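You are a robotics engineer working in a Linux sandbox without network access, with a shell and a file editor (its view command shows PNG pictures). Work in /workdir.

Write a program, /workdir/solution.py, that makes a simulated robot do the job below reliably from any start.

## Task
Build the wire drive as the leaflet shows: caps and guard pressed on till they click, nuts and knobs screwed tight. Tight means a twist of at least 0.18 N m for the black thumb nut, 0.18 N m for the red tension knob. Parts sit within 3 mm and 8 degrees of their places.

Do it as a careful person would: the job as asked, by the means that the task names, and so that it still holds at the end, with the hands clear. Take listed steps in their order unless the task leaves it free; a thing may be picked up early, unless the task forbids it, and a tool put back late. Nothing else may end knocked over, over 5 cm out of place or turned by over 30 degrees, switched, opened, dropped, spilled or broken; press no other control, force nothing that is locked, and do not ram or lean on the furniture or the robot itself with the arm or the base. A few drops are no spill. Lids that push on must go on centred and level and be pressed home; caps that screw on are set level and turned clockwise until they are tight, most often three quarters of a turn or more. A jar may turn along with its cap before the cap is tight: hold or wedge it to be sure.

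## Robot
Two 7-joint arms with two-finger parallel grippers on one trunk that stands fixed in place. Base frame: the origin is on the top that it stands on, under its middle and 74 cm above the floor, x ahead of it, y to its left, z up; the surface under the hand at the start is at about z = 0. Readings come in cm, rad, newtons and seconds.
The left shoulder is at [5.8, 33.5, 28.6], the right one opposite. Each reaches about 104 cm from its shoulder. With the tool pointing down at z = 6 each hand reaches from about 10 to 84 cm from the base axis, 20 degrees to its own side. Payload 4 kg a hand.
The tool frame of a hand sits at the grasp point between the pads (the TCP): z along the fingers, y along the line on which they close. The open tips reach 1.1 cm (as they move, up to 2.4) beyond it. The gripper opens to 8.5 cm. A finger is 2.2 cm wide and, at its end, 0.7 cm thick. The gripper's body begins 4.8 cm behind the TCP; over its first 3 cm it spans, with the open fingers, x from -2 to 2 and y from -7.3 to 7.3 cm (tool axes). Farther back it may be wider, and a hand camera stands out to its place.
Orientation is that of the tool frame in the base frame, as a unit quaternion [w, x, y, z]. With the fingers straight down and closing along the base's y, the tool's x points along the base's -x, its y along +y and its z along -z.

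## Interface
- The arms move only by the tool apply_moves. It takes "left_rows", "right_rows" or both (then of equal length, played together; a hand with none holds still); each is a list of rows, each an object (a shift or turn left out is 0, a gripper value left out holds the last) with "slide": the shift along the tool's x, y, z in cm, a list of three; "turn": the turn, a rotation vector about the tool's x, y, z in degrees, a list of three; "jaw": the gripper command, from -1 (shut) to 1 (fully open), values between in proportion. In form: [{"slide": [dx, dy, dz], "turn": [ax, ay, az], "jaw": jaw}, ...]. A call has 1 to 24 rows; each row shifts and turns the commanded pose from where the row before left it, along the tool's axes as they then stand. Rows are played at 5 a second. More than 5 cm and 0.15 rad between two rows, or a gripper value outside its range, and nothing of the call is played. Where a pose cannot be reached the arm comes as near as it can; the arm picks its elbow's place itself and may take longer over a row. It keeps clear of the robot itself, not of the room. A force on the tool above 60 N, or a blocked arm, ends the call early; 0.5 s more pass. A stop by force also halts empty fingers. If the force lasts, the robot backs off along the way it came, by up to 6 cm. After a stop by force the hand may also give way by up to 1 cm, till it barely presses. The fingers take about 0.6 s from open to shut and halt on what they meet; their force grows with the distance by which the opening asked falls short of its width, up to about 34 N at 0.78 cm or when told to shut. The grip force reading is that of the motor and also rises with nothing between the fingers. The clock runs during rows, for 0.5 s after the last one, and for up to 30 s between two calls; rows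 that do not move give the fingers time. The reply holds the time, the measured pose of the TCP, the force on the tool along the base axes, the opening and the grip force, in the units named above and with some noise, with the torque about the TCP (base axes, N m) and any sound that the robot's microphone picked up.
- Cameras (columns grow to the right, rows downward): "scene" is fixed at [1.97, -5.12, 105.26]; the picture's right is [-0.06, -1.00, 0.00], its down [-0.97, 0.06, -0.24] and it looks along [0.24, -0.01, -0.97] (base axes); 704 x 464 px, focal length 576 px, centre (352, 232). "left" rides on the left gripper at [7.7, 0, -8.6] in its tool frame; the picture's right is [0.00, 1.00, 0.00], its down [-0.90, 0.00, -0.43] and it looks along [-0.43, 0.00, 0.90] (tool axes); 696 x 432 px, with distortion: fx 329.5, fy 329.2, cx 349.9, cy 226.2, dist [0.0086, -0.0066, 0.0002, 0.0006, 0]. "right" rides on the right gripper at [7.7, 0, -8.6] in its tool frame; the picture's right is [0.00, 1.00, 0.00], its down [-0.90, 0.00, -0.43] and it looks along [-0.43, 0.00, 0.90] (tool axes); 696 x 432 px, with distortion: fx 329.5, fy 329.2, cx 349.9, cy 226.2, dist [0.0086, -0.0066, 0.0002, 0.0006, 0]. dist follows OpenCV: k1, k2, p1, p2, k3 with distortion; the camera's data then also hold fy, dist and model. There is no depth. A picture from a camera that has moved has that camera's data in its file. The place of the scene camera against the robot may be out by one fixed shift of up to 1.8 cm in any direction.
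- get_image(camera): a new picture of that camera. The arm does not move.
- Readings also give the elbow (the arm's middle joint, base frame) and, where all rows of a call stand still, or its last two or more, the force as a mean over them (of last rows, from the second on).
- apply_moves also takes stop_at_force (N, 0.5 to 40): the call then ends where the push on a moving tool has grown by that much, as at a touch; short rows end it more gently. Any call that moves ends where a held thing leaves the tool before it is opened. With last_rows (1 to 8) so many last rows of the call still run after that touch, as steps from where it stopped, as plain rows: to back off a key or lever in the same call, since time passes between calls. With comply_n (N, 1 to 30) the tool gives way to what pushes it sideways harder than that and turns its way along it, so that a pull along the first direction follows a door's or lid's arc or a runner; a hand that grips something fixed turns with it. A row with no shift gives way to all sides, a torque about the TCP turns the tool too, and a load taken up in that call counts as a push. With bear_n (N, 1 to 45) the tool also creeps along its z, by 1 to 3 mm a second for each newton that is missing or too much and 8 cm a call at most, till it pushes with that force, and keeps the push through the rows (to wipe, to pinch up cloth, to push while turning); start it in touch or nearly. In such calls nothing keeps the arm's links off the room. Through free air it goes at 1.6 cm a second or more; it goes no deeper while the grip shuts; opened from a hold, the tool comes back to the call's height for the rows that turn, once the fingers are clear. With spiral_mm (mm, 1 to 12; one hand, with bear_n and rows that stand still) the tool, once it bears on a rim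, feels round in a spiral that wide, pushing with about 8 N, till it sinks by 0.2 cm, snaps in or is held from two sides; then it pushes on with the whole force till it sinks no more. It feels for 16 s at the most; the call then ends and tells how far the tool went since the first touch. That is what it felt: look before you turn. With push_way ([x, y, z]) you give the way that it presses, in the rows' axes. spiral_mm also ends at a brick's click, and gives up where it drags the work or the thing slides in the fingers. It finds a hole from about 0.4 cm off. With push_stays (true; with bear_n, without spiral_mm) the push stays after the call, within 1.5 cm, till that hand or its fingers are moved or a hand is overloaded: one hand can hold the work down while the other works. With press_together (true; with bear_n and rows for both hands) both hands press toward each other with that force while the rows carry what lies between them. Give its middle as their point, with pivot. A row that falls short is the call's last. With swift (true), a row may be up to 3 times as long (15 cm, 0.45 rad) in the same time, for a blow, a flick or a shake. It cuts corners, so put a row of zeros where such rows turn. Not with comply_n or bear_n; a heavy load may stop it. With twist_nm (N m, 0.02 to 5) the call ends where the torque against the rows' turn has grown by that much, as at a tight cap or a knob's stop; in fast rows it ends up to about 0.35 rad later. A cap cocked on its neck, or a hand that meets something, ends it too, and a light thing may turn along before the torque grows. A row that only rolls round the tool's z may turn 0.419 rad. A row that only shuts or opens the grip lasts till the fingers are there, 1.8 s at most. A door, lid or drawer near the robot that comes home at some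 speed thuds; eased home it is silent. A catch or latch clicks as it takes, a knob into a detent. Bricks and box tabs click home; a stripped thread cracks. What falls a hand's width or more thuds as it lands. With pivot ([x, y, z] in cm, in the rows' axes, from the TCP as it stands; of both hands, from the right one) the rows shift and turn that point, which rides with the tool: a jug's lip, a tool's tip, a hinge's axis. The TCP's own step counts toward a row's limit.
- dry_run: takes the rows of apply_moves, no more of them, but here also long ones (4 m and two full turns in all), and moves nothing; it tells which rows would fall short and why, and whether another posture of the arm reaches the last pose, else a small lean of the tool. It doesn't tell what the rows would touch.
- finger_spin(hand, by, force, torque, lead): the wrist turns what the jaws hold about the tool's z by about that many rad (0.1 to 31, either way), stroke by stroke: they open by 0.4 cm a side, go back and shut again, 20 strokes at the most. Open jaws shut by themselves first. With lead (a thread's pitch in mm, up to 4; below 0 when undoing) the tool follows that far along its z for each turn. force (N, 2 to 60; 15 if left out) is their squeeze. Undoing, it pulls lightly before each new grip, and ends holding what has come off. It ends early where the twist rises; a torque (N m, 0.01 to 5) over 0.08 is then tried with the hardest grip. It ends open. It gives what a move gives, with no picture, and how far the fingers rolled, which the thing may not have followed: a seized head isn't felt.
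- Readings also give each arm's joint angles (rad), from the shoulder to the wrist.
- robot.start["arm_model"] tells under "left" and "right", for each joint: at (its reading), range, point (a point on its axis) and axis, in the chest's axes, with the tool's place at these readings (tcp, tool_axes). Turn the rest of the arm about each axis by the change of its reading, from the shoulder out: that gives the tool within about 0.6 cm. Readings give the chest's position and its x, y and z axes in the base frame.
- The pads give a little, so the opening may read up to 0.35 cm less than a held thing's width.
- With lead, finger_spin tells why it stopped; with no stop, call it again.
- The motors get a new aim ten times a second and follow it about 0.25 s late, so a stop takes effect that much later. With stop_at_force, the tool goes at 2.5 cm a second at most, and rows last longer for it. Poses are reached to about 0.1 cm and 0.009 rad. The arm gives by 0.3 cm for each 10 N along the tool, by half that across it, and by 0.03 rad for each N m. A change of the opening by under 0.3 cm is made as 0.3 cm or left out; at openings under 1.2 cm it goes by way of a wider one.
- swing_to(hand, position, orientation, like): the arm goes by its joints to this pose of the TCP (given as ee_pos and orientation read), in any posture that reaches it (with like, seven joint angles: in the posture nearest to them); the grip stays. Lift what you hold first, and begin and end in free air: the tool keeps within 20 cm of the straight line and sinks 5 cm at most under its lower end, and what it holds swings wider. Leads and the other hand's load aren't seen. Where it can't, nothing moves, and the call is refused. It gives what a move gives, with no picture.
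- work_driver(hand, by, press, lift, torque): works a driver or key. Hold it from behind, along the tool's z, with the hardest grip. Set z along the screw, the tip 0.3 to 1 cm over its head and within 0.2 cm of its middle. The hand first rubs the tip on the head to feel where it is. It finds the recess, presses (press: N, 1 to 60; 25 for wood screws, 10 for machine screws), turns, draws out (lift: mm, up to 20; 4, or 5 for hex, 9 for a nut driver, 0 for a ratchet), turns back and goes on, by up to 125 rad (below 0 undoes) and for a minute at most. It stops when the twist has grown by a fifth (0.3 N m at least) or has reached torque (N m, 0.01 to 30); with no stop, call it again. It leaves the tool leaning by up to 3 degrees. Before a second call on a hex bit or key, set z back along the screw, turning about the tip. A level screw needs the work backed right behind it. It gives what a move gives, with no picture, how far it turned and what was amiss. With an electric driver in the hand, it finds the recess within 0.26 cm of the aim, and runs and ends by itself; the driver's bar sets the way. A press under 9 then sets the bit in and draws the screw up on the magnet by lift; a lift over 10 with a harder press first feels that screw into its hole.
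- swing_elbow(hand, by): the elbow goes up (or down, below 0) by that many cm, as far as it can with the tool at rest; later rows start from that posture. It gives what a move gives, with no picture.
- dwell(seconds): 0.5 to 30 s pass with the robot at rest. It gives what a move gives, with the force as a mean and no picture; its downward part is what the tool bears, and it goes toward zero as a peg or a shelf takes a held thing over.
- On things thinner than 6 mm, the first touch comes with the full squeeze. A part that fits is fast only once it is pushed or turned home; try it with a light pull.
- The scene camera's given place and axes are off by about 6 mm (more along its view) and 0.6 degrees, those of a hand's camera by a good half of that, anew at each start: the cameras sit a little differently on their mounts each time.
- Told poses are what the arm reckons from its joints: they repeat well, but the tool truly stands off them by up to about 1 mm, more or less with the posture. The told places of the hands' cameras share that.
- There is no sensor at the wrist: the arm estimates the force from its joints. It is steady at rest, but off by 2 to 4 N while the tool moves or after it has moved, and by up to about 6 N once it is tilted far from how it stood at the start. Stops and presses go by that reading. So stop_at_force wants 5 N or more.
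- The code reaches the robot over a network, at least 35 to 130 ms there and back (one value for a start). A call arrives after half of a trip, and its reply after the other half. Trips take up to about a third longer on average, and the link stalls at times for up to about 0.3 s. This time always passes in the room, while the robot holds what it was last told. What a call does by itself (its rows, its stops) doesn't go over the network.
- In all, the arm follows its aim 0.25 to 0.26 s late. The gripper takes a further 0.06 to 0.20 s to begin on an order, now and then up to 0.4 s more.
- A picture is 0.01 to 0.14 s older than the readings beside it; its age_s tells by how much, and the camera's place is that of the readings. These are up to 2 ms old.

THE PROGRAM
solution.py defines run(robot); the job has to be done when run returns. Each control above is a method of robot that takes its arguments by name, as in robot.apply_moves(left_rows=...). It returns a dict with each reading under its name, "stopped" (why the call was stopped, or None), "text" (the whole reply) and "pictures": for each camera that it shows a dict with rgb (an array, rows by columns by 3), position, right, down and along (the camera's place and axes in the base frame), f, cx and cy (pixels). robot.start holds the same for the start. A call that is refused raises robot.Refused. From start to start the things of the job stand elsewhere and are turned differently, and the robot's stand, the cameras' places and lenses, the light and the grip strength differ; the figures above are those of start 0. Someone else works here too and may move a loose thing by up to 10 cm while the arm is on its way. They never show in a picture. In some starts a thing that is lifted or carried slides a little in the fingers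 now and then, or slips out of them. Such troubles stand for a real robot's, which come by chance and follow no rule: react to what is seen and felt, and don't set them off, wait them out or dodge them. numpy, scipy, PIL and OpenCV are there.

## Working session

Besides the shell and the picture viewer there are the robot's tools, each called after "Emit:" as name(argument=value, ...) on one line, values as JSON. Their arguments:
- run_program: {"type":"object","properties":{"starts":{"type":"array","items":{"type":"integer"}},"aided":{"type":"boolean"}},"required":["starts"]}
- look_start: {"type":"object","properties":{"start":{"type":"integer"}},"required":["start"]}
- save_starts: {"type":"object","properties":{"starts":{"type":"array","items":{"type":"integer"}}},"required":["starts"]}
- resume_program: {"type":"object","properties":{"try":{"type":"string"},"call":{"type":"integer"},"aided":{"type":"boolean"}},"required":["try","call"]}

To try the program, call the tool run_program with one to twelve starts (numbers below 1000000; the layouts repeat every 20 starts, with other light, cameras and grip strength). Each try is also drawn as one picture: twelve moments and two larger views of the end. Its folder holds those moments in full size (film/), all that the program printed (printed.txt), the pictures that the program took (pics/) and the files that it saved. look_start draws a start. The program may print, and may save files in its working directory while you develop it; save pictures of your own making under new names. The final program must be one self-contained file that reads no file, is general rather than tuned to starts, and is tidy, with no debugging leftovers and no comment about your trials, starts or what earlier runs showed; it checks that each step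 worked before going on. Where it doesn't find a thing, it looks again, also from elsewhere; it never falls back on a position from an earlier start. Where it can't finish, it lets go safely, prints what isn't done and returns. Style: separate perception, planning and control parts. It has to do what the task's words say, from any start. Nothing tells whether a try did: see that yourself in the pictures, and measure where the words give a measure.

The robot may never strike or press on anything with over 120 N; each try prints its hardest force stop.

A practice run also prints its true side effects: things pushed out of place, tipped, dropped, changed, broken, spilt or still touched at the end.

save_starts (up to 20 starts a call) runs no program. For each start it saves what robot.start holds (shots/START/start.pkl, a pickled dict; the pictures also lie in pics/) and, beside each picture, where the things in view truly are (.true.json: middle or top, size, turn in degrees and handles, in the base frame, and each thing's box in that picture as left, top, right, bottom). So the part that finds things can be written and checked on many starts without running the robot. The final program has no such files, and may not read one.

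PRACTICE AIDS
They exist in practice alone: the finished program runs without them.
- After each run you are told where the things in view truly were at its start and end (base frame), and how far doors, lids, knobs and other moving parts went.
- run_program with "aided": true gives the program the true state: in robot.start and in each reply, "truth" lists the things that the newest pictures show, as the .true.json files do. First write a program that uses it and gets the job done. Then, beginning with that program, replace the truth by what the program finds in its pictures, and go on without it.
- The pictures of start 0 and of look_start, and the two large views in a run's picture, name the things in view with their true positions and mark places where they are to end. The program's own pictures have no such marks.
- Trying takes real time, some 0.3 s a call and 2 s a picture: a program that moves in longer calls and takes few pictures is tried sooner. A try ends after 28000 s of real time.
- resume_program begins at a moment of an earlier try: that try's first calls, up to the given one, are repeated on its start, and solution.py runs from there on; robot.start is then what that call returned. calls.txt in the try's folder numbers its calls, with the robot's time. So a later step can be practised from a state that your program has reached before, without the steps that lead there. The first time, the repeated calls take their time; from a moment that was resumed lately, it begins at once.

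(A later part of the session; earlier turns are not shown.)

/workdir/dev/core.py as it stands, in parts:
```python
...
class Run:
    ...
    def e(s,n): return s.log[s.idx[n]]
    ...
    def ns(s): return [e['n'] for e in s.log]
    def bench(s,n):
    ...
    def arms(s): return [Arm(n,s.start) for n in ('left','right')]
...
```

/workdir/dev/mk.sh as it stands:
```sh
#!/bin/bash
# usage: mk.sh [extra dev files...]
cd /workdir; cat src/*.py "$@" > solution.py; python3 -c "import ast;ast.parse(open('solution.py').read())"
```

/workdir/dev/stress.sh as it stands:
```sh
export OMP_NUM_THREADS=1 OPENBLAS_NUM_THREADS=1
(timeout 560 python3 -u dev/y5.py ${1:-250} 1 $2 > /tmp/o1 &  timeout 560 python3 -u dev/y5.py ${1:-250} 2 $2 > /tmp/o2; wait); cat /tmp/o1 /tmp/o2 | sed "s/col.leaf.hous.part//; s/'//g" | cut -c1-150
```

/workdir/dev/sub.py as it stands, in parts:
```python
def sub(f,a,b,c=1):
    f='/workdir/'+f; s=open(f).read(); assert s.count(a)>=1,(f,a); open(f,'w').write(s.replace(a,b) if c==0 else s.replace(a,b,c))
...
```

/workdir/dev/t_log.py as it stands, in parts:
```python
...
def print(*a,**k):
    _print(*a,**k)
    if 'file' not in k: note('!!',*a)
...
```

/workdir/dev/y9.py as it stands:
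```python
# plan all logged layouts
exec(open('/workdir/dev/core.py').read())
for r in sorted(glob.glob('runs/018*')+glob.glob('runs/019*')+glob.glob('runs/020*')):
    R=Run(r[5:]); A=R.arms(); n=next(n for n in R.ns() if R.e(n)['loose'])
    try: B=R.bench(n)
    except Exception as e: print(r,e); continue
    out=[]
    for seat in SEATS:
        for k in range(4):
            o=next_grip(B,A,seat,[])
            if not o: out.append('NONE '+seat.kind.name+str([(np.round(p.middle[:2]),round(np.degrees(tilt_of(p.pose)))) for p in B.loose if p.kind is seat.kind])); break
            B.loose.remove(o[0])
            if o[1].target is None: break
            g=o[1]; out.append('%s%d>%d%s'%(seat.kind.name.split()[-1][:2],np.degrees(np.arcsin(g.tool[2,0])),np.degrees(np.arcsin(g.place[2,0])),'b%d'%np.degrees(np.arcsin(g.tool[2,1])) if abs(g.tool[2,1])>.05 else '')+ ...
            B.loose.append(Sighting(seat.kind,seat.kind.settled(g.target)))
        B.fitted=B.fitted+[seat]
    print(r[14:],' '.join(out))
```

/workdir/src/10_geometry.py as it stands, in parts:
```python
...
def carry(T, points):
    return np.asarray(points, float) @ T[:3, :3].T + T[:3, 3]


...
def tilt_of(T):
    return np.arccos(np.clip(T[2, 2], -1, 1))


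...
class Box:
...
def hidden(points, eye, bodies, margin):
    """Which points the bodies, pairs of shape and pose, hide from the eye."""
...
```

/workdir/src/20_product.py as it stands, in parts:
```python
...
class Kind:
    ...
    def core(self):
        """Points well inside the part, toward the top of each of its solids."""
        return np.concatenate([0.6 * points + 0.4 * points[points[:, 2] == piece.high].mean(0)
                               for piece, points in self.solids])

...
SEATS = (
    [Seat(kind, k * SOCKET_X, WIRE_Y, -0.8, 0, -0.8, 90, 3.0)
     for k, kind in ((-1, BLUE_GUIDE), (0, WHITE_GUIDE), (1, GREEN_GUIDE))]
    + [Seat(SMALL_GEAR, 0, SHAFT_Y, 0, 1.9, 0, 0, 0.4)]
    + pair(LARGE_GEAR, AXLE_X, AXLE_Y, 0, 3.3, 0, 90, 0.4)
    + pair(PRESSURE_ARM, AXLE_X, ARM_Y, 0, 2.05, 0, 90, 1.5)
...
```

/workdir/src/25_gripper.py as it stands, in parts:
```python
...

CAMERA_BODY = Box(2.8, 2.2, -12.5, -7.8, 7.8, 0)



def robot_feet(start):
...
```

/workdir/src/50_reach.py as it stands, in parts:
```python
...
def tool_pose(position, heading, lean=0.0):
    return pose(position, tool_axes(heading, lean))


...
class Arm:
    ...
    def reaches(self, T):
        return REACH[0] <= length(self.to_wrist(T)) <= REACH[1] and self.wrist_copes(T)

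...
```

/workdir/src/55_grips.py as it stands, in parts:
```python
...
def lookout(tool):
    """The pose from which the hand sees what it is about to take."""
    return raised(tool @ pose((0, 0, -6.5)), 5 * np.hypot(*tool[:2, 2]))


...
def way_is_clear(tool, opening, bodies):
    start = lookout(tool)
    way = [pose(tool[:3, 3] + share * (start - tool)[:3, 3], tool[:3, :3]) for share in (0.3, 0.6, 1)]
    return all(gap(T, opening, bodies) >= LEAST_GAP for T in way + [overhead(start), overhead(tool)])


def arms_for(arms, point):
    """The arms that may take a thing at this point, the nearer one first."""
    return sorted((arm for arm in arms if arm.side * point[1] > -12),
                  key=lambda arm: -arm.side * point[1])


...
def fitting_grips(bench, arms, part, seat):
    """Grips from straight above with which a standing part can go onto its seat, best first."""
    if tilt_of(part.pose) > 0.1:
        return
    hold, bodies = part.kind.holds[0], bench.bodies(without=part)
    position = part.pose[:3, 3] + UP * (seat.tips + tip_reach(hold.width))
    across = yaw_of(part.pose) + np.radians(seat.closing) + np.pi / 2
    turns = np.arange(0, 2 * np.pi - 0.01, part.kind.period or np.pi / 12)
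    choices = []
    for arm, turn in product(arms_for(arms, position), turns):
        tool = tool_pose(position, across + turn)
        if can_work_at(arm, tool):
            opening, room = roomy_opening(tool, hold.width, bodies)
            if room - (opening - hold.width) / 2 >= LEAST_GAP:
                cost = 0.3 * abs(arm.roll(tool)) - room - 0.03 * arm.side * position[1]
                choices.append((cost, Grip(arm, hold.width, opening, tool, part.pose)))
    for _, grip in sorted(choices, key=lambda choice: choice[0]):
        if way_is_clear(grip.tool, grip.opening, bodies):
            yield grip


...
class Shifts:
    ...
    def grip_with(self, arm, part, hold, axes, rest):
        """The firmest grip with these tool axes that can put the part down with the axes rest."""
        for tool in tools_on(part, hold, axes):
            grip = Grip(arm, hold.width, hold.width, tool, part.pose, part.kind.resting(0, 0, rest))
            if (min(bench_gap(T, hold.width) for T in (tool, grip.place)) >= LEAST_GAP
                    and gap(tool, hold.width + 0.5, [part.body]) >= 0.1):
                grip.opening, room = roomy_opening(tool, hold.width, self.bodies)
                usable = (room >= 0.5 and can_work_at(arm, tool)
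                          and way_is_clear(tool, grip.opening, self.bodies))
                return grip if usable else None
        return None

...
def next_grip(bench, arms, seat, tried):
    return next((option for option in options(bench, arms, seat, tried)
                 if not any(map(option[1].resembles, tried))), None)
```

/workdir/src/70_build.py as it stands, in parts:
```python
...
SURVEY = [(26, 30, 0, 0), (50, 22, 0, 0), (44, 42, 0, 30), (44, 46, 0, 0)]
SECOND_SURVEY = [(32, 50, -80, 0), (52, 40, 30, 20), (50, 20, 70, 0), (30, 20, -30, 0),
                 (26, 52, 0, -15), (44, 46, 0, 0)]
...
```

```bash
cd /workdir; export OMP_NUM_THREADS=1 OPENBLAS_NUM_THREADS=1
timeout 500 python3 dev/y9.py 2>&1 | cut -c1-170 | tail -30
python3 - <<'E'
exec(open('/workdir/dev/core.py').read())
for r in ['024_start39','024_start36','020_start14']:
    R=Run(r)
    for arm in R.arms():
        print(r,arm.name,[arm.reaches(tool_pose((x,y*arm.side,34),np.radians(h)*arm.side,np.radians(l))) for x,y,h,l in SURVEY+SECOND_SURVEY])
E
```

```text
1 gu5>5 gu-39>50 gu-39>49 gu-14>-14 gu5>5 ge-20>-20 ar-20>-19 ro4>4 kn5>4 kn45>-33 kn5>4 kn44>-33
0 gu14>14 gu14>14 ro5>5 ro-25>-25 gu-14>-14 kn45>-33 kn5>5 kn45>-33
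10 gu4>4 ge5>5 ar5>4 ro-10>-9 ca-14>-14 nu-20>-19 kn-20>-20 kn45>-33 kn4>4 kn-34>43
2 ge-10>-10 ar5>4 ro-14>-14 nu-25>-25 kn45>-33 kn14>14 kn-35>43
3 gu-29>-29 gu-10>-10 ro5>5 ro-35>-34 gu-20>-20 kn-35>43 kn-35>43
4 ge10>10 ge-10>-10 ar5>5 ar-25>-25 ro5>5 ca5>5 kn45>-33 kn5>4 kn45>-33
5 ge-19>-19 NONE pressure arm[(array([ 55., -33.]), 115)] gu-14>-14 ca-35>-35 ca9>9 kn-35>43 kn5>5 kn35>-43
6 ge-29>-29 ar13>15b24w1.1 ar5>4 ar50>-39 ro-20>-20 gu-29>-29 ca-29>-29 nu-14>-14 kn5>4 kn45>-33 kn0>0 kn-35>43
7 gu-19>-19 ge10>10 ro-10>-10 gu-25>-25 kn-39>38 kn5>4 kn35>-43
8 gu14>14 ro-14>-14 ro5>5 ro-25>-25 gu-10>-10 nu10>10 kn45>-33 kn5>5 kn45>-33
9 gu-39>49 gu50>-39 ge9>9 ar-24>-24 gu-20>-20 ca-14>-14 kn-35>43 kn4>4 kn35>-43
11 gu-35>-35 ro10>10 ro5>5 gu9>9 ca5>5 kn-35>43 kn5>4 kn-24>53
12 gu10>9 ge-29>-29 ge10>10 ge-29>-29 ro5>5 ca-10>-9 kn-35>43 kn5>4 kn-35>43
13 ro5>5 ca-10>-9 kn5>4 kn44>-33 kn5>4 kn44>-33
14 gu-29>-29 ge9>9 ar-14>-14 ro-14>-14 nu-10>-9 kn45>-33 kn5>4 kn45>-33
15 ge5>5 ge-25>-25 gu-14>-14 ca5>5 kn4>4 kn35>-43 kn24>-53b14
16 gu5>5 gu-14>-14 ge-24>-24 ar-14>-14 ar9>9 ro5>5 nu5>4 kn-35>43 kn5>5 kn39>-38
17 gu-14>-14 ge-14>-14 ar-25>-24 ro-14>-14 ca5>4 kn-35>43 kn-35>43
18 ge5>5 ro-14>-14 ro-35>-35 ca-20>-20 nu10>10 kn-25>-24 kn45>-33 kn-14>-14 kn45>-33
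19 gu9>9 ge5>5 ro-14>-14 gu-10>-9 ca-10>-10 kn-35>43 kn5>5 kn45>-33
25 ge-19>-19 ar9>9 gu-14>-14 ca-35>-35 ca9>9 kn-35>43 kn5>5 kn34>-43
26 ge-29>-29 ar13>14b24w1.1 ar5>4 ar50>-39 ro-20>-19 gu-29>-29 ca-29>-29 nu-14>-14 kn0>0 kn-35>43 kn10>9 kn45>-33
28 gu14>14 ro-14>-14 ro5>5 NONE pressure roll[] gu-10>-10 nu10>10 kn45>-33 kn5>5 kn45>-33
024_start39 left [np.True_, np.True_, np.True_, np.True_, np.True_, np.True_, np.True_, np.True_, np.True_, np.True_]
024_start39 right [np.True_, np.True_, np.True_, np.True_, np.True_, np.True_, np.True_, np.True_, np.True_, np.True_]
024_start36 left [np.True_, np.True_, np.True_, np.True_, np.True_, np.True_, np.True_, np.True_, np.True_, np.True_]
024_start36 right [np.True_, np.True_, np.True_, np.True_, np.True_, np.True_, np.True_, np.True_, np.True_, np.True_]
020_start14 left [np.True_, np.True_, np.True_, np.True_, np.True_, np.True_, np.True_, np.True_, np.True_, np.True_]
020_start14 right [np.True_, np.True_, np.True_, np.True_, np.True_, np.True_, np.True_, np.True_, np.True_, np.True_]
```

```bash
cd /workdir; export OMP_NUM_THREADS=1 OPENBLAS_NUM_THREADS=1
python3 - <<'E'
exec(open('/workdir/dev/sub.py').read())
sub('src/25_gripper.py','''CAMERA_BODY = Box(2.8, 2.2, -12.5, -7.8, 7.8, 0)


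''','''CAMERA_BODY = Box(2.8, 2.2, -12.5, -7.8, 7.8, 0)
CAMERA_EYE = (7.7, 0, -8.6)

''')
sub('src/55_grips.py','''def arms_for(arms, point):''','''def is_in_sight(part, tool, bodies):
    """Whether the hand can see the part on its way to this grip."""
    eye = carry(lookout(tool), CAMERA_EYE)
    return hidden(carry(part.pose, part.kind.core), eye, bodies, 0).mean() < 0.5


def arms_for(arms, point):''')
sub('src/55_grips.py','''        if way_is_clear(grip.tool, grip.opening, bodies):
            yield grip''','''        if way_is_clear(grip.tool, grip.opening, bodies) and is_in_sight(part, grip.tool, bodies):
            yield grip''')
sub('src/55_grips.py','''                          and way_is_clear(tool, grip.opening, self.bodies))
                return grip''','''                          and way_is_clear(tool, grip.opening, self.bodies)
                          and is_in_sight(part, tool, self.bodies))
                return grip''')
E
timeout 500 python3 dev/y9.py 2>&1 | cut -c1-170 | grep -c NONE; bash dev/stress.sh 150 w | tail -30
```

```text
2
-1 1s wire guide 76 0 [67. 12.]   [9.  0.4 9.  9. ] {l room: 38, l reach: 46}
-1 16s axle cap 0 0 [ 39. -12.]   [9.  9.  1.3 9. ] {r reach: 160, r room: 320, l room: 323, l reach: 167, r bench: 24, l bench: 14}
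2 75s axle cap 180 0 [ 48. -48.] *  [9. 9. 9. 9.] {r spot: 303, r reach: 149, r room: 30, r reach2: 2, r bench: 20}
2 24s axle cap 180 0 [ 48. -48.] *  [9. 9. 9. 9.] {r spot: 302, r reach: 149, r room: 31, r reach2: 2, r bench: 20}
Counter({0: 38, 2: 25, 1: 23, -1: 2}) 1.64s each
2 78s axle cap 180 0 [ 40. -24.] *  [9.  9.  8.4 9. ] {r spot: 271, r reach: 179, r room: 31, r bench: 23}
2 43s axle cap 180 0 [ 40. -44.] *  [9. 9. 9. 9.] {r spot: 298, r reach: 178, r room: 5, r bench: 23}
1 20s axle cap 90 0 [ 40. -40.] *  [9.  9.  9.  5.7] {r spot: 292, r reach: 187, r room: 2, r bench: 23}
-1 1s axle cap 0 0 [ 22. -25.]   [9.  9.  3.  7.1] {r reach: 431, r room: 59, r bench: 14}
Counter({0: 37, 1: 32, 2: 20, 3: 1, -1: 1}) 1.79s each
```

```bash
cd /workdir; dev/mk.sh dev/t_log.py; python3 dev/lint.py; cp -r src /tmp/src025
```

```text
undefined set()
unused ['run']
self attrs unknown set()
long lines 36
```

Emit:
run_program(starts=[30,31,32,33,38,40,41,42,43,44,45,47], aided=true)

```text
start 30: the program ran to its end; ended at 1499 s after 434 calls; force stops 0; side effects: none; picture: runs/025_start30/film.png
truly, at the start (base frame, cm): small gear middle [16.3, 12.2, 0.6], turned 127.0 degrees; blue wire guide middle [24.1, 17.3, 2.0], turned -76.0 degrees; white wire guide middle [25.4, 9.9, 2.0], turned -71.0 degrees; green wire guide middle [37.8, 8.4, 2.0], turned -60.0 degrees; large gear middle [19.3, 2.1, 0.6], turned -129.0 degrees; grooved feed roll middle [45.1, 35.0, 0.6], turned 101.0 degrees; pressure arm middle [49.5, -43.2, 1.6], turned -144.0 degrees; pressure roll middle [36.2, -31.5, 0.6], turned -153.0 degrees; large gear middle [49.3, 14.2, 0.6], turned 134.0 degrees; grooved feed roll middle [51.9, 28.4, 0.6], turned -65.0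 degrees; pressure arm middle [16.7, -12.3, 1.6], turned -16.0 degrees; pressure roll middle [22.5, -44.7, 0.6], turned 130.0 degrees; gear guard middle [36.3, -20.6, 0.7], turned -156.0 degrees; black thumb nut middle [38.1, 30.3, 1.5], turned 12.0 degrees; axle cap middle [20.6, -22.0, 0.6], turned -105.0 degrees; red tension knob middle [38.6, -38.7, 1.1], turned 18.0 degrees
truly, at the end (base frame, cm): small gear middle [29.6, -6.0, 5.0], turned 158.0 degrees; blue wire guide middle [32.9, 1.5, 5.6], turned -90.0 degrees; white wire guide middle [32.8, -6.0, 5.6], turned -90.0 degrees; green wire guide middle [32.9, -13.5, 5.6], turned -89.0 degrees; large gear middle [31.0, -9.6, 5.0], turned -160.0 degrees; grooved feed roll middle [31.0, -2.4, 6.2], turned 8.0 degrees; pressure arm middle [34.8, -2.4, 6.0], turned 90.0 degrees; pressure roll middle [34.8, -2.5, 6.2], turned 163.0 degrees; large gear middle [31.0, -2.4, 5.0], turned 105.0 degrees; grooved feed roll middle [31.0, -9.6, 6.2], turned -140.0 degrees; pressure arm middle [34.8, -9.6, 6.0], turned -90.0 degrees; pressure roll middle [34.8, -9.6, 6.2], turned -52.0 degrees; gear guard middle [29.6, -6.0, 6.3], turned 131.0 degrees; black thumb nut middle [31.0, -2.4, 8.3], turned 17.0 degrees; axle cap middle [34.8, -9.6, 7.5], turned -91.0 degrees; red tension knob middle [34.7, 0.3, 7.7], turned -90.0 degrees
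red tension knob: the part slipped out of the fingers
red tension knob: the fingers did not get down to the part
The wire drive is built.

start 31: the program ran to its end; ended at 1407 s after 355 calls; force stops 0; side effects: none; picture: runs/025_start31/film.png
truly, at the start (base frame, cm): small gear middle [33.8, 18.2, 0.6], turned -97.0 degrees; blue wire guide middle [47.0, 19.8, 2.0], turned -170.0 degrees; white wire guide middle [16.4, 31.9, 2.0], turned -42.0 degrees; green wire guide middle [37.1, 34.3, 2.0], turned -99.0 degrees; large gear middle [13.9, 10.9, 0.6], turned -62.0 degrees; grooved feed roll middle [27.4, 27.3, 0.6], turned 119.0 degrees; pressure arm middle [20.2, 3.1, 1.6], turned 151.0 degrees; pressure roll middle [32.6, -37.3, 0.6], turned -170.0 degrees; large gear middle [45.0, 26.4, 0.6], turned 25.0 degrees; grooved feed roll middle [30.9, 33.8, 0.6], turned 15.0 degrees; pressure arm middle [41.1, -11.7, 1.6], turned 67.0 degrees; pressure roll middle [27.9, -12.8, 0.6], turned -148.0 degrees; gear guard middle [26.1, -24.2, 0.7], turned -38.0 degrees; black thumb nut middle [43.0, 36.7, 1.5], turned -137.0 degrees; axle cap middle [48.3, -18.0, 0.6], turned 45.0 degrees; red tension knob middle [17.6, -3.6, 1.1], turned -19.0 degrees
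truly, at the end (base frame, cm): small gear middle [29.5, 4.0, 5.0], turned -21.0 degrees; blue wire guide middle [32.9, 11.5, 5.6], turned -90.0 degrees; white wire guide middle [32.8, 4.0, 5.6], turned -90.0 degrees; green wire guide middle [32.8, -3.5, 5.6], turned 89.0 degrees; large gear middle [31.0, 0.4, 5.0], turned -47.0 degrees; grooved feed roll middle [30.9, 0.4, 6.2], turned -124.0 degrees; pressure arm middle [34.7, 0.4, 6.0], turned 90.0 degrees; pressure roll middle [34.8, 7.6, 6.2], turned 175.0 degrees; large gear middle [31.0, 7.6, 5.0], turned -20.0 degrees; grooved feed roll middle [31.0, 7.6, 6.2], turned -28.0 degrees; pressure arm middle [34.8, 7.6, 6.0], turned 90.0 degrees; pressure roll middle [34.7, 0.4, 6.2], turned -174.0 degrees; gear guard middle [29.5, 4.0, 6.3], turned 143.0 degrees; black thumb nut middle [31.0, 7.6, 8.3], turned 150.0 degrees; axle cap middle [34.8, 7.6, 7.5], turned -104.0 degrees; red tension knob middle [34.7, -2.3, 7.7], turned -31.0 degrees
The wire drive is built.

start 32: the program ran to its end; ended at 1439 s after 394 calls; force stops 0; side effects: none; picture: runs/025_start32/film.png
truly, at the start (base frame, cm): small gear middle [17.3, 30.5, 0.6], turned -4.0 degrees; blue wire guide middle [42.5, 42.9, 2.0], turned 38.0 degrees; white wire guide middle [21.8, 48.6, 2.0], turned -15.0 degrees; green wire guide middle [43.3, 48.7, 2.0], turned 17.0 degrees; large gear middle [9.9, 22.6, 0.6], turned -19.0 degrees; grooved feed roll middle [14.3, 12.0, 0.6], turned -27.0 degrees; pressure arm middle [41.4, -4.7, 1.6], turned -70.0 degrees; pressure roll middle [25.0, -20.7, 0.6], turned -96.0 degrees; large gear middle [27.1, 36.3, 0.6], turned -85.0 degrees; grooved feed roll middle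 [45.9, 33.5, 0.6], turned 50.0 degrees; pressure arm middle [34.1, -3.4, 1.6], turned 72.0 degrees; pressure roll middle [19.5, -4.5, 0.6], turned -171.0 degrees; gear guard middle [13.0, -5.2, 0.7], turned -141.0 degrees; black thumb nut middle [33.3, 47.2, 1.5], turned -127.0 degrees; axle cap middle [21.7, 12.8, 0.6], turned -120.0 degrees; black thumb nut middle [30.9, 59.8, 1.5], turned -36.0 degrees
truly, at the end (base frame, cm): small gear middle [29.6, 14.0, 5.0], turned 133.0 degrees; blue wire guide middle [32.8, 21.5, 5.6], turned -90.0 degrees; white wire guide middle [32.8, 14.0, 5.6], turned -90.0 degrees; green wire guide middle [32.9, 6.6, 5.6], turned 90.0 degrees; large gear middle [31.0, 17.6, 5.0], turned 116.0 degrees; grooved feed roll middle [31.0, 17.6, 6.2], turned 37.0 degrees; pressure arm middle [34.8, 10.5, 6.0], turned -90.0 degrees; pressure roll middle [34.8, 10.5, 6.2], turned -155.0 degrees; large gear middle [31.0, 10.4, 5.0], turned 5.0 degrees; grooved feed roll middle [31.0, 10.4, 6.2], turned 144.0 degrees; pressure arm middle [34.7, 17.6, 6.0], turned 90.0 degrees; pressure roll middle [34.8, 17.6, 6.2], turned 99.0 degrees; gear guard middle [29.5, 14.0, 6.3], turned -157.0 degrees; black thumb nut middle [30.9, 17.6, 8.3], turned 175.0 degrees; axle cap middle [34.7, 17.6, 7.5], turned -105.0 degrees; red tension knob middle [34.8, 7.8, 7.7], turned 144.0 degrees
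pressure arm: the fingers did not close on the part
The wire drive is built.

start 33: the program ran to its end; ended at 1695 s after 511 calls; force stops 0; side effects: none; picture: runs/025_start33/film.png
truly, at the start (base frame, cm): small gear middle [34.3, 5.5, 0.6], turned 177.0 degrees; blue wire guide middle [41.9, 27.9, 2.0], turned -167.0 degrees; white wire guide middle [43.8, -2.4, 2.0], turned 12.0 degrees; green wire guide middle [21.3, 11.6, 2.0], turned -178.0 degrees; large gear middle [13.6, 9.6, 0.6], turned 107.0 degrees; grooved feed roll middle [42.5, 2.8, 0.6], turned 161.0 degrees; pressure arm middle [47.0, -54.6, 1.6], turned 151.0 degrees; pressure roll middle [29.2, -29.7, 0.6], turned 112.0 degrees; large gear middle [57.7, 16.5, 0.6], turned -149.0 degrees; grooved feed roll middle [35.7, 12.8, 0.6], turned 115.0 degrees; pressure arm middle [40.7, -42.5, 1.6], turned 104.0 degrees; pressure roll middle [43.3, -34.5, 0.6], turned -5.0 degrees; gear guard middle [22.5, -12.6, 0.7], turned 179.0 degrees; black thumb nut middle [36.7, 0.5, 1.5], turned -171.0 degrees; axle cap middle [21.7, -45.8, 0.6], turned -151.0 degrees; red tension knob middle [30.3, -37.8, 1.1], turned -92.0 degrees
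truly, at the end (base frame, cm): small gear middle [29.6, -16.0, 5.0], turned -137.0 degrees; blue wire guide middle [32.9, -8.5, 5.6], turned -90.0 degrees; white wire guide middle [32.8, -16.0, 5.6], turned 90.0 degrees; green wire guide middle [32.8, -23.5, 5.6], turned -90.0 degrees; large gear middle [31.0, -19.6, 5.0], turned 123.0 degrees; grooved feed roll middle [31.0, -12.4, 6.2], turned 78.0 degrees; pressure arm middle [34.7, -19.6, 6.0], turned 90.0 degrees; pressure roll middle [34.7, -19.6, 6.2], turned -39.0 degrees; large gear middle [31.0, -12.4, 5.0], turned 164.0 degrees; grooved feed roll middle [31.0, -19.6, 6.2], turned 11.0 degrees; pressure arm middle [34.8, -12.4, 6.0], turned -90.0 degrees; pressure roll middle [34.8, -12.5, 6.2], turned -65.0 degrees; gear guard middle [29.6, -16.0, 6.3], turned 165.0 degrees; black thumb nut middle [31.0, -19.6, 8.3], turned -17.0 degrees; axle cap middle [34.7, -19.6, 7.5], turned 43.0 degrees; red tension knob middle [34.7, -22.3, 7.7], turned 67.0 degrees
green wire guide: the part is not in the fingers as it was taken
large gear: the part slipped out of the fingers
large gear: the fingers did not close on the part
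grooved feed roll: the part slipped out of the fingers
red tension knob: the part slipped out of the fingers
red tension knob: the part does not go onto its seat
red tension knob: the part slipped out of the fingers
red tension knob: the part is not on its seat as it should be
red tension knob: the housing was not where it had been
The wire drive is built.

start 38: the program ran to its end; ended at 1601 s after 413 calls; force stops 0; side effects: none; picture: runs/025_start38/film.png
truly, at the start (base frame, cm): small gear middle [7.1, -11.1, 0.6], turned 31.0 degrees; blue wire guide middle [32.4, -0.7, 2.0], turned 160.0 degrees; green wire guide middle [45.7, -1.1, 2.0], turned 50.0 degrees; large gear middle [41.4, 7.5, 0.6], turned 124.0 degrees; grooved feed roll middle [39.4, 0.2, 0.6], turned -62.0 degrees; pressure arm middle [45.3, -41.7, 1.6], turned -120.0 degrees; pressure roll middle [12.3, -50.8, 0.6], turned -168.0 degrees; large gear middle [22.0, -14.8, 0.6], turned -10.0 degrees; grooved feed roll middle [43.6, 23.5, 0.6], turned -6.0 degrees; pressure arm middle [39.3, -52.6, 1.6], turned -99.0 degrees; pressure roll middle [12.3, -39.2, 0.6], turned -86.0 degrees; gear guard middle [32.4, -35.8, 0.7], turned -88.0 degrees; black thumb nut middle [37.6, 19.6, 1.5], turned -106.0 degrees; axle cap middle [21.4, -22.6, 0.6], turned -33.0 degrees; red tension knob middle [21.6, -34.6, 1.1], turned 26.0 degrees; black thumb nut middle [15.4, 14.6, 1.5], turned 13.0 degrees
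truly, at the end (base frame, cm): small gear middle [29.6, -16.0, 5.0], turned 121.0 degrees; blue wire guide middle [32.9, -8.5, 5.6], turned 90.0 degrees; white wire guide middle [32.8, -16.0, 5.6], turned 90.0 degrees; green wire guide middle [32.8, -23.5, 5.6], turned 90.0 degrees; large gear middle [31.0, -12.4, 5.0], turned 75.0 degrees; grooved feed roll middle [31.0, -19.6, 6.2], turned -157.0 degrees; pressure arm middle [34.8, -12.4, 6.0], turned -90.0 degrees; pressure roll middle [34.8, -12.4, 6.2], turned 31.0 degrees; large gear middle [31.0, -19.6, 5.0], turned -45.0 degrees; grooved feed roll middle [31.0, -12.4, 6.2], turned -4.0 degrees; pressure arm middle [34.8, -19.6, 6.0], turned 90.0 degrees; pressure roll middle [34.8, -19.6, 6.2], turned -76.0 degrees; gear guard middle [29.6, -16.0, 6.3], turned -87.0 degrees; black thumb nut middle [31.0, -12.4, 8.3], turned -105.0 degrees; axle cap middle [34.8, -19.6, 7.5], turned 132.0 degrees; red tension knob middle [34.8, -22.3, 7.7], turned -9.0 degrees
red tension knob: the part slipped out of the fingers
red tension knob: the fingers did not get down to the part
The wire drive is built.

start 40: the program ran to its end; ended at 1444 s after 388 calls; force stops 0; side effects: none; picture: runs/025_start40/film.png
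truly, at the start (base frame, cm): small gear middle [44.3, 19.1, 0.6], turned -116.0 degrees; blue wire guide middle [50.3, 11.9, 2.0], turned -156.0 degrees; white wire guide middle [57.4, 14.9, 2.0], turned -29.0 degrees; green wire guide middle [26.0, 30.8, 2.0], turned 59.0 degrees; large gear middle [47.4, 28.6, 0.6], turned 13.0 degrees; grooved feed roll middle [18.4, 13.3, 0.6], turned 169.0 degrees; pressure arm middle [34.8, -32.9, 1.6], turned 140.0 degrees; pressure roll middle [18.0, -28.2, 0.6], turned 27.0 degrees; large gear middle [21.3, 4.9, 0.6], turned -155.0 degrees; grooved feed roll middle [37.2, 25.9, 0.6], turned -100.0 degrees; pressure arm middle [50.2, -40.2, 1.6], turned -129.0 degrees; pressure roll middle [32.4, -23.3, 0.6], turned -129.0 degrees; gear guard middle [22.9, -37.3, 0.7], turned 101.0 degrees; black thumb nut middle [28.0, 22.0, 1.5], turned -6.0 degrees; axle cap middle [25.3, -50.1, 0.6], turned -65.0 degrees; red tension knob middle [43.6, -32.0, 1.1], turned -82.0 degrees
truly, at the end (base frame, cm): small gear middle [29.6, -6.0, 5.0], turned -71.0 degrees; blue wire guide middle [32.9, 1.5, 5.6], turned -90.0 degrees; white wire guide middle [32.8, -6.0, 5.6], turned 90.0 degrees; green wire guide middle [32.9, -13.5, 5.6], turned 91.0 degrees; large gear middle [31.0, -2.4, 5.0], turned -16.0 degrees; grooved feed roll middle [31.0, -9.6, 6.2], turned 63.0 degrees; pressure arm middle [34.8, -9.6, 6.0], turned -90.0 degrees; pressure roll middle [34.8, -9.6, 6.2], turned -91.0 degrees; large gear middle [31.0, -9.6, 5.0], turned 175.0 degrees; grooved feed roll middle [31.0, -2.4, 6.2], turned -115.0 degrees; pressure arm middle [34.8, -2.4, 6.0], turned 90.0 degrees; pressure roll middle [34.8, -2.4, 6.2], turned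 -175.0 degrees; gear guard middle [29.6, -6.0, 6.3], turned -65.0 degrees; black thumb nut middle [31.0, -2.4, 8.3], turned -5.0 degrees; axle cap middle [34.8, -2.4, 7.5], turned -19.0 degrees; red tension knob middle [34.8, 0.3, 7.7], turned -175.0 degrees
green wire guide: the fingers did not get down to the part
The wire drive is built.

start 41: the program ran to its end; ended at 1494 s after 408 calls; force stops 0; side effects: none; picture: runs/025_start41/film.png
truly, at the start (base frame, cm): small gear middle [35.9, 24.4, 0.6], turned -123.0 degrees; blue wire guide middle [47.4, 19.8, 2.0], turned 46.0 degrees; white wire guide middle [18.8, 19.0, 2.0], turned -49.0 degrees; green wire guide middle [25.8, -21.5, 2.0], turned 60.0 degrees; large gear middle [45.4, 13.4, 0.6], turned -97.0 degrees; grooved feed roll middle [36.6, 9.9, 0.6], turned -87.0 degrees; pressure arm middle [8.9, -16.6, 1.6], turned 103.0 degrees; pressure roll middle [28.0, -37.5, 0.6], turned -134.0 degrees; large gear middle [22.2, 36.4, 0.6], turned 67.0 degrees; grooved feed roll middle [33.2, 16.2, 0.6], turned 92.0 degrees; pressure arm middle [53.9, -34.0, 1.6], turned 42.0 degrees; pressure roll middle [38.1, -33.6, 0.6], turned -166.0 degrees; gear guard middle [30.5, 8.5, 0.7], turned -113.0 degrees; black thumb nut middle [54.4, 24.8, 1.5], turned 34.0 degrees; red tension knob middle [44.7, -41.7, 1.1], turned -6.0 degrees; black thumb nut middle [47.7, 26.0, 1.5], turned 26.0 degrees
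truly, at the end (base frame, cm): small gear middle [29.6, -6.0, 5.0], turned -59.0 degrees; blue wire guide middle [32.9, 1.5, 5.6], turned 90.0 degrees; white wire guide middle [32.8, -6.0, 5.6], turned 90.0 degrees; green wire guide middle [32.8, -13.5, 5.6], turned 90.0 degrees; large gear middle [31.0, -2.4, 5.0], turned -142.0 degrees; grooved feed roll middle [31.0, -2.4, 6.2], turned -73.0 degrees; pressure arm middle [34.8, -9.6, 6.0], turned 90.0 degrees; pressure roll middle [34.8, -9.6, 6.2], turned 164.0 degrees; large gear middle [31.0, -9.6, 5.0], turned -9.0 degrees; grooved feed roll middle [30.9, -9.6, 6.2], turned -12.0 degrees; pressure arm middle [34.8, -2.4, 6.0], turned -90.0 degrees; pressure roll middle [34.8, -2.4, 6.2], turned -155.0 degrees; gear guard middle [29.6, -6.0, 6.3], turned -51.0 degrees; black thumb nut middle [31.0, -2.4, 8.3], turned -67.0 degrees; axle cap middle [34.8, -2.4, 7.5], turned 104.0 degrees; red tension knob middle [34.7, -12.3, 7.7], turned -123.0 degrees
small gear: the fingers did not close on the part
small gear: the part slipped out of the fingers
red tension knob: the part slipped out of the fingers
The wire drive is built.

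start 42: the program ran to its end; ended at 1409 s after 365 calls; force stops 0; side effects: none; picture: runs/025_start42/film.png
truly, at the start (base frame, cm): small gear middle [13.2, -1.4, 0.6], turned -176.0 degrees; blue wire guide middle [41.4, 38.5, 2.0], turned 151.0 degrees; white wire guide middle [48.0, 33.9, 2.0], turned 150.0 degrees; green wire guide middle [38.4, 44.5, 2.0], turned -165.0 degrees; large gear middle [20.3, 5.4, 0.6], turned -103.0 degrees; grooved feed roll middle [22.8, 39.6, 0.6], turned 20.0 degrees; pressure arm middle [20.1, -15.0, 1.6], turned 57.0 degrees; pressure roll middle [55.9, -22.3, 0.6], turned -75.0 degrees; large gear middle [23.4, 23.6, 0.6], turned -17.0 degrees; grooved feed roll middle [41.1, 23.7, 0.6], turned -25.0 degrees; pressure arm middle [40.8, -27.5, 1.6], turned -100.0 degrees; pressure roll middle [29.9, -18.6, 0.6], turned 39.0 degrees; gear guard middle [48.2, -24.2, 0.7], turned -96.0 degrees; black thumb nut middle [18.7, 29.9, 1.5], turned 139.0 degrees; axle cap middle [31.8, -24.7, 0.6], turned 164.0 degrees; red tension knob middle [45.9, -17.1, 1.1], turned -39.0 degrees
truly, at the end (base frame, cm): small gear middle [29.6, 4.0, 5.0], turned 169.0 degrees; blue wire guide middle [32.9, 11.5, 5.6], turned 90.0 degrees; white wire guide middle [32.8, 4.0, 5.6], turned -90.0 degrees; green wire guide middle [32.9, -3.5, 5.6], turned -90.0 degrees; large gear middle [31.0, 7.6, 5.0], turned -164.0 degrees; grooved feed roll middle [31.0, 0.4, 6.2], turned -86.0 degrees; pressure arm middle [34.7, 0.4, 6.0], turned -90.0 degrees; pressure roll middle [34.8, 7.7, 6.2], turned 166.0 degrees; large gear middle [31.0, 0.4, 5.0], turned 118.0 degrees; grooved feed roll middle [31.0, 7.6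, 6.2], turned -25.0 degrees; pressure arm middle [34.8, 7.6, 6.0], turned -90.0 degrees; pressure roll middle [34.8, 0.4, 6.2], turned 25.0 degrees; gear guard middle [29.6, 4.0, 6.3], turned -158.0 degrees; black thumb nut middle [31.0, 0.4, 8.3], turned -70.0 degrees; axle cap middle [34.7, 0.4, 7.5], turned 148.0 degrees; red tension knob middle [34.8, 10.3, 7.7], turned 156.0 degrees
The wire drive is built.

start 43: the program ran to its end; ended at 166 s after 79 calls; force stops 0; side effects: none; picture: runs/025_start43/film.png
truly, at the start (base frame, cm): small gear middle [57.1, 25.4, 0.6], turned -43.0 degrees; blue wire guide middle [16.8, 34.8, 2.0], turned -170.0 degrees; white wire guide middle [25.6, 37.1, 2.0], turned -164.0 degrees; green wire guide middle [25.7, 16.9, 2.0], turned 99.0 degrees; large gear middle [28.2, 9.6, 0.6], turned -152.0 degrees; grooved feed roll middle [27.2, 25.6, 0.6], turned -18.0 degrees; pressure arm middle [44.9, -21.8, 1.6], turned -37.0 degrees; pressure roll middle [21.3, -5.2, 0.6], turned -172.0 degrees; large gear middle [44.2, 14.4, 0.6], turned -97.0 degrees; grooved feed roll middle [12.9, 5.6, 0.6], turned -26.0 degrees; pressure arm middle [48.4, -40.7, 1.6], turned 63.0 degrees; pressure roll middle [14.9, -29.4, 0.6], turned 54.0 degrees; gear guard middle [12.5, -19.2, 0.7], turned 118.0 degrees; black thumb nut middle [45.2, 29.0, 1.5], turned -105.0 degrees; axle cap middle [51.6, 0.7, 0.6], turned 29.0 degrees; red tension knob middle [35.0, -39.7, 1.1], turned -80.0 degrees
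truly, at the end (base frame, cm): small gear middle [57.1, 25.4, 0.6], turned -43.0 degrees; blue wire guide middle [16.8, 34.8, 2.0], turned -170.0 degrees; white wire guide middle [25.6, 37.1, 2.0], turned -164.0 degrees; green wire guide middle [25.7, 16.9, 2.0], turned 99.0 degrees; large gear middle [28.2, 9.6, 0.6], turned -152.0 degrees; grooved feed roll middle [27.2, 25.6, 0.6], turned -18.0 degrees; pressure arm middle [44.9, -21.8, 1.6], turned -37.0 degrees; pressure roll middle [21.3, -5.2, 0.6], turned -172.0 degrees; large gear middle [44.2, 14.4, 0.6], turned -97.0 degrees; grooved feed roll middle [12.9, 5.6, 0.6], turned -26.0 degrees; pressure arm middle [48.4, -40.7, 1.6], turned 63.0 degrees; pressure roll middle [14.9, -29.4, 0.6], turned 54.0 degrees; gear guard middle [12.5, -19.2, 0.7], turned 118.0 degrees; black thumb nut middle [45.2, 29.0, 1.5], turned -105.0 degrees; axle cap middle [51.6, 0.7, 0.6], turned 29.0 degrees; red tension knob middle [35.0, -39.7, 1.1], turned -80.0 degrees
blue wire guide: there is no way to take the part
blue wire guide: there is no way to take the part
blue wire guide: there is no way to take the part
blue wire guide: there is no way to take the part
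blue wire guide: there is no way to take the part
blue wire guide: there is no way to take the part
blue wire guide: there is no way to take the part
blue wire guide: there is no way to take the part
Not finished, because the blue wire guide could not be fitted. Still to fit: blue wire guide, white wire guide, green wire guide, small gear, large gear, large gear, pressure arm, pressure arm, grooved feed roll, grooved feed roll, pressure roll, pressure roll, gear guard, axle cap, axle cap, black thumb nut, black thumb nut, red tension knob, red tension knob.

start 44: the program ran to its end; ended at 1488 s after 382 calls; force stops 0; side effects: none; picture: runs/025_start44/film.png
truly, at the start (base frame, cm): small gear middle [17.1, 14.9, 0.6], turned -32.0 degrees; blue wire guide middle [32.9, 21.1, 2.0], turned -127.0 degrees; white wire guide middle [33.3, 11.0, 2.0], turned -35.0 degrees; green wire guide middle [20.3, 4.5, 2.0], turned 122.0 degrees; large gear middle [41.8, 27.2, 0.6], turned 49.0 degrees; grooved feed roll middle [10.9, 4.3, 0.6], turned -11.0 degrees; pressure arm middle [17.7, -28.1, 1.6], turned -164.0 degrees; pressure roll middle [27.7, -22.9, 0.6], turned -30.0 degrees; large gear middle [26.3, 30.4, 0.6], turned -155.0 degrees; grooved feed roll middle [49.3, 20.2, 0.6], turned -93.0 degrees; pressure arm middle [30.0, -36.6, 1.6], turned 53.0 degrees; pressure roll middle [22.1, -3.4, 0.6], turned 29.0 degrees; gear guard middle [43.8, -32.3, 0.7], turned -45.0 degrees; black thumb nut middle [49.4, 13.2, 1.5], turned -138.0 degrees; axle cap middle [12.8, -11.2, 0.6], turned -141.0 degrees; red tension knob middle [18.1, -10.3, 1.1], turned 16.0 degrees
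truly, at the end (base frame, cm): small gear middle [29.6, -6.0, 5.0], turned -2.0 degrees; blue wire guide middle [32.9, 1.5, 5.6], turned 90.0 degrees; white wire guide middle [32.8, -6.0, 5.6], turned -90.0 degrees; green wire guide middle [32.9, -13.5, 5.6], turned 90.0 degrees; large gear middle [31.0, -2.4, 5.0], turned 4.0 degrees; grooved feed roll middle [31.0, -2.4, 6.2], turned 79.0 degrees; pressure arm middle [34.8, -9.6, 6.0], turned -90.0 degrees; pressure roll middle [34.8, -9.5, 6.2], turned -69.0 degrees; large gear middle [31.0, -9.6, 5.0], turned -124.0 degrees; grooved feed roll middle [31.0, -9.6, 6.2], turned 174.0 degrees; pressure arm middle [34.8, -2.3, 6.0], turned 90.0 degrees; pressure roll middle [34.8, -2.4, 6.2], turned -6.0 degrees; gear guard middle [29.6, -6.0, 6.3], turned -91.0 degrees; black thumb nut middle [31.0, -2.4, 8.3], turned -101.0 degrees; axle cap middle [34.8, -2.3, 7.5], turned -7.0 degrees; red tension knob middle [34.7, 0.3, 7.7], turned -26.0 degrees
pressure roll: the part slipped out of the fingers
The wire drive is built.

start 45: the program ran to its end; ended at 1385 s after 364 calls; force stops 0; side effects: none; picture: runs/025_start45/film.png
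truly, at the start (base frame, cm): small gear middle [20.8, -19.3, 0.6], turned -51.0 degrees; blue wire guide middle [33.9, 5.2, 2.0], turned 4.0 degrees; white wire guide middle [26.4, 7.7, 2.0], turned 36.0 degrees; green wire guide middle [46.9, 8.8, 2.0], turned 27.0 degrees; large gear middle [31.4, 23.9, 0.6], turned 99.0 degrees; grooved feed roll middle [38.8, 20.5, 0.6], turned 165.0 degrees; pressure arm middle [60.3, -39.9, 1.6], turned 161.0 degrees; pressure roll middle [40.2, -51.3, 0.6], turned 45.0 degrees; large gear middle [19.5, -6.1, 0.6], turned 61.0 degrees; grooved feed roll middle [39.9, 2.6, 0.6], turned -100.0 degrees; pressure arm middle [35.3, -33.0, 1.6], turned -114.0 degrees; pressure roll middle [45.7, -39.0, 0.6], turned 50.0 degrees; gear guard middle [23.5, -35.4, 0.7], turned -17.0 degrees; black thumb nut middle [46.4, -1.7, 1.5], turned 44.0 degrees; axle cap middle [24.6, -44.5, 0.6], turned -78.0 degrees; red tension knob middle [54.2, -48.7, 1.1], turned 120.0 degrees
truly, at the end (base frame, cm): small gear middle [29.6, -16.0, 5.0], turned -36.0 degrees; blue wire guide middle [32.8, -8.5, 5.6], turned -89.0 degrees; white wire guide middle [32.8, -16.0, 5.6], turned 90.0 degrees; green wire guide middle [32.8, -23.5, 5.6], turned 90.0 degrees; large gear middle [31.0, -19.6, 5.0], turned 24.0 degrees; grooved feed roll middle [31.0, -12.4, 6.2], turned 164.0 degrees; pressure arm middle [34.7, -19.6, 6.0], turned -90.0 degrees; pressure roll middle [34.7, -19.5, 6.2], turned 104.0 degrees; large gear middle [31.0, -12.4, 5.0], turned 106.0 degrees; grooved feed roll middle [31.0, -19.6, 6.2], turned 154.0 degrees; pressure arm middle [34.8, -12.4, 6.0], turned -90.0 degrees; pressure roll middle [34.8, -12.4, 6.2], turned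 84.0 degrees; gear guard middle [29.6, -16.0, 6.3], turned 179.0 degrees; black thumb nut middle [31.0, -12.4, 8.3], turned -29.0 degrees; axle cap middle [34.7, -19.6, 7.5], turned -138.0 degrees; red tension knob middle [34.7, -9.7, 7.7], turned 167.0 degrees
The wire drive is built.

start 47: the program ran to its end; ended at 1564 s after 431 calls; force stops 0; side effects: none; picture: runs/025_start47/film.png
truly, at the start (base frame, cm): small gear middle [13.0, -13.1, 0.6], turned 104.0 degrees; blue wire guide middle [18.7, 2.0, 2.0], turned 31.0 degrees; white wire guide middle [19.9, 19.9, 2.0], turned 79.0 degrees; green wire guide middle [44.5, 12.0, 2.0], turned 5.0 degrees; large gear middle [20.0, -7.5, 0.6], turned 175.0 degrees; grooved feed roll middle [47.0, 25.7, 0.6], turned 129.0 degrees; pressure arm middle [43.8, -34.2, 1.6], turned -73.0 degrees; pressure roll middle [24.7, -42.4, 0.6], turned 23.0 degrees; large gear middle [32.5, 27.3, 0.6], turned -122.0 degrees; grooved feed roll middle [34.8, 8.2, 0.6], turned 173.0 degrees; pressure arm middle [54.5, -42.9, 1.6], turned -14.0 degrees; pressure roll middle [37.1, -43.2, 0.6], turned -124.0 degrees; black thumb nut middle [19.0, 11.9, 1.5], turned -38.0 degrees; axle cap middle [45.7, -24.7, 0.6], turned -164.0 degrees; red tension knob middle [16.3, -33.2, 1.1], turned 120.0 degrees; black thumb nut middle [38.7, 30.6, 1.5], turned 30.0 degrees
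truly, at the end (base frame, cm): small gear middle [29.6, -6.0, 5.0], turned -152.0 degrees; blue wire guide middle [32.9, 1.5, 5.6], turned 90.0 degrees; white wire guide middle [32.8, -6.0, 5.6], turned -90.0 degrees; green wire guide middle [32.9, -13.5, 5.6], turned 90.0 degrees; large gear middle [31.0, -9.6, 5.0], turned -125.0 degrees; grooved feed roll middle [31.0, -2.4, 6.2], turned 145.0 degrees; pressure arm middle [34.8, -2.4, 6.0], turned 90.0 degrees; pressure roll middle [34.8, -9.5, 6.2], turned -117.0 degrees; large gear middle [31.0, -2.4, 5.0], turned 164.0 degrees; grooved feed roll middle [31.0, -9.6, 6.2], turned 115.0 degrees; pressure arm middle [34.8, -9.6, 6.0], turned -90.0 degrees; pressure roll middle [34.8, -2.4, 6.2], turned -109.0 degrees; gear guard middle [29.6, -6.0, 6.3], turned 56.0 degrees; black thumb nut middle [31.0, -9.6, 8.3], turned -9.0 degrees; axle cap middle [34.8, -9.6, 7.5], turned 150.0 degrees; red tension knob middle [34.8, 0.3, 7.7], turned -6.0 degrees
small gear: the part slipped out of the fingers
pressure arm: the part slipped out of the fingers
pressure arm: the part is not on its seat as it should be
pressure arm: the fingers did not close on the part
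pressure arm: the part slipped out of the fingers
gear guard: the part slipped out of the fingers
The wire drive is built.
```

```bash
cd /workdir; export OMP_NUM_THREADS=1 OPENBLAS_NUM_THREADS=1; grep -v '^ #' runs/025_start43/trace.txt | cut -c1-260 | head -20
cat > /tmp/a.py <<'E'
exec(open('/workdir/dev/core.py').read())
R=Run('025_start43'); A=R.arms(); n=next(n for n in R.ns() if R.e(n)['loose']); B=R.bench(n)
print([(T[:3,3]) for s,T in B.fixtures], B.housing[:3,3])
for p in B.loose: print(p.kind.name,p.middle,round(np.degrees(tilt_of(p.pose))),round(p.score,2))
print(B.map.bare.sum(0))
print(next_grip(B,A,SEATS[0],[]))
E
python3 /tmp/a.py
```

```text
  revise gone: [] new: ['white wire guide [25.6  37.11  2.  ] 0.88', 'pressure arm [ 44.93 -21.85   1.52] 0.87', 'gear guard [ 12.49 -19.2    0.69] 0.84', 'grooved feed roll [12.83  5.61  0.57] 0.83', 'grooved feed roll [27.17 25.57  0.57] 0.80', 'large gear [
== 0 blue wire guide cpu 13
  grip ('blue wire guide [16.86 34.73  2.  ] 0.60', 'left', 'shift', 'open 3.2', 'lean -45')
  seen blue wire guide [16.83 34.75  2.  ] 0.86 [-0.04  0.02 -0.  ] TRUE-d [-0.03  0.05  0.  ] tilt 0
  grip None
  revise gone: [] new: ['blue wire guide [16.91 34.76  2.  ] 0.74'] missing []
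!! blue wire guide: there is no way to take the part
- recover
  grip None
  revise gone: [] new: ['blue wire guide [16.88 34.77  2.  ] 0.73'] missing []
!! blue wire guide: there is no way to take the part
- recover
  grip None
  revise gone: [] new: ['blue wire guide [16.86 34.85  2.  ] 0.75'] missing []
!! blue wire guide: there is no way to take the part
- recover
  grip None
  revise gone: [] new: ['blue wire guide [16.87 34.8   2.  ] 0.73'] missing []
!! blue wire guide: there is no way to take the part
- recover
[array([ 6., 33.,  0.]), array([  6., -33.,   0.]), array([ 0., -0.,  0.]), array([88.,  0.,  0.]), array([ 55. , -18. ,   0.5])] [31.622 -6.016  4.404]
white wire guide [25.601 37.114  2.   ] 0 0.88
pressure arm [ 44.925 -21.853   1.525] 0 0.87
gear guard [ 12.491 -19.204   0.69 ] 0 0.84
grooved feed roll [12.831  5.614  0.575] 0 0.83
grooved feed roll [27.171 25.568  0.575] 0 0.8
large gear [28.167  9.581  0.56 ] 0 0.79
large gear [44.179 14.373  0.56 ] 0 0.79
pressure roll [21.298 -5.178  0.56 ] 0 0.79
pressure arm [ 48.459 -40.739   1.525] 0 0.79
pressure roll [ 14.911 -29.413   0.56 ] 0 0.74
small gear [57.114 25.346  0.56 ] 0 0.74
axle cap [ 34.516 -18.822   0.6  ] 0 0.71
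black thumb nut [45.26  28.957  1.5  ] 0 0.7
axle cap [51.674  0.681  0.6  ] 0 0.7
green wire guide [25.696 16.872  2.   ] 0 0.68
red tension knob [ 31.646 -24.051   1.096] 79 0.64
red tension knob [ 35.082 -39.664   1.096] 79 0.63
blue wire guide [16.864 34.729  2.   ] 0 0.6
black thumb nut [36.523 15.277  1.5  ] 0 0.58
[  0  58  59  85  85  84 104 104 105 106 111 111 111 113 115 121 126 124 121 122 124 127 127 129 129 127 127 127 129 128 127 109 106 108 110 111 111 111 112 108 107 112
 112 122 125 126 126 125 122 121 121 125 126 127 127 128 127 127 129 129 118  85  82  82  86  87  87  87  87  87  87  87  87  87  87  87  87  87  87  87  97  99   0   0
   0   0   0   0   0   0   0   0   0   0   0   0   0   0   0   0   0   0   0   0   0   0   0   0   0   0]
(Sighting(kind=Kind(name='blue wire guide', shape=[Box(half_x=0.8, half_y=0.8, low=0, high=2.7, x=0.0, y=0.0, shows='sides foot', paint='blue'), Box(half_x=0.8, half_y=0.8, low=2.7, high=4.0, x=0.0, y=0.0, shows='top sides', paint='blue'), Box(half_x=0.35, half_y=0.2, low=2.58, high=2.98, x=-1.15, y=0, shows='', paint='brass'), Box(half_x=0.35, half_y=0.2, low=2.58, high=2.98, x=1.15, y=0, shows='', paint='brass')], paint='blue', holds=[Hold(width=1.6, start=(0, 0, 1.5), end=(0, 0, 4.0), across=(0, 1, 0)), Hold(width=1.6, start=(0, 0, 3.05), end=(0, 0, 4.0), across=(1, 0, 0)), Hold(width=4.0, start=(-0.8, 0, 2.0), end=(0.8, 0, 2.0), across=(0, 0, 1))], period=3.141592653589793, falls=((90, 90), (76, 0), (180, 0)), fastening='loose'), pose=array([[ 0.958, -0.286,  0.   , 16.864],
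       [ 0.286,  0.958,  0.   , 34.729],
       [ 0.   ,  0.   ,  1.   ,  0.   ],
       [ 0.   ,  0.   ,  0.   ,  1.   ]]), score=0.5998039712261862), Grip(arm=<__main__.Arm object at 0x7fd101510d70>, width=1.6, opening=3.2, tool=array([[ 0.202, -0.958, -0.202, 17.348],
       [-0.678, -0.286,  0.678, 33.107],
       [-0.707,  0.   , -0.707,  5.218],
       [ 0.   ,  0.   ,  0.   ,  1.   ]]), part=array([[ 0.958, -0.286,  0.   , 16.864],
       [ 0.286,  0.958,  0.   , 34.729],
       [ 0.   ,  0.   ,  1.   ,  0.   ],
       [ 0.   ,  0.   ,  0.   ,  1.   ]]), target=array([[-0.939,  0.343,  0.   , 40.   ],
       [-0.343, -0.939,  0.   , 36.   ],
       [ 0.   ,  0.   ,  1.   , -0.   ],
       [ 0.   ,  0.   ,  0.   ,  1.   ]])))
```

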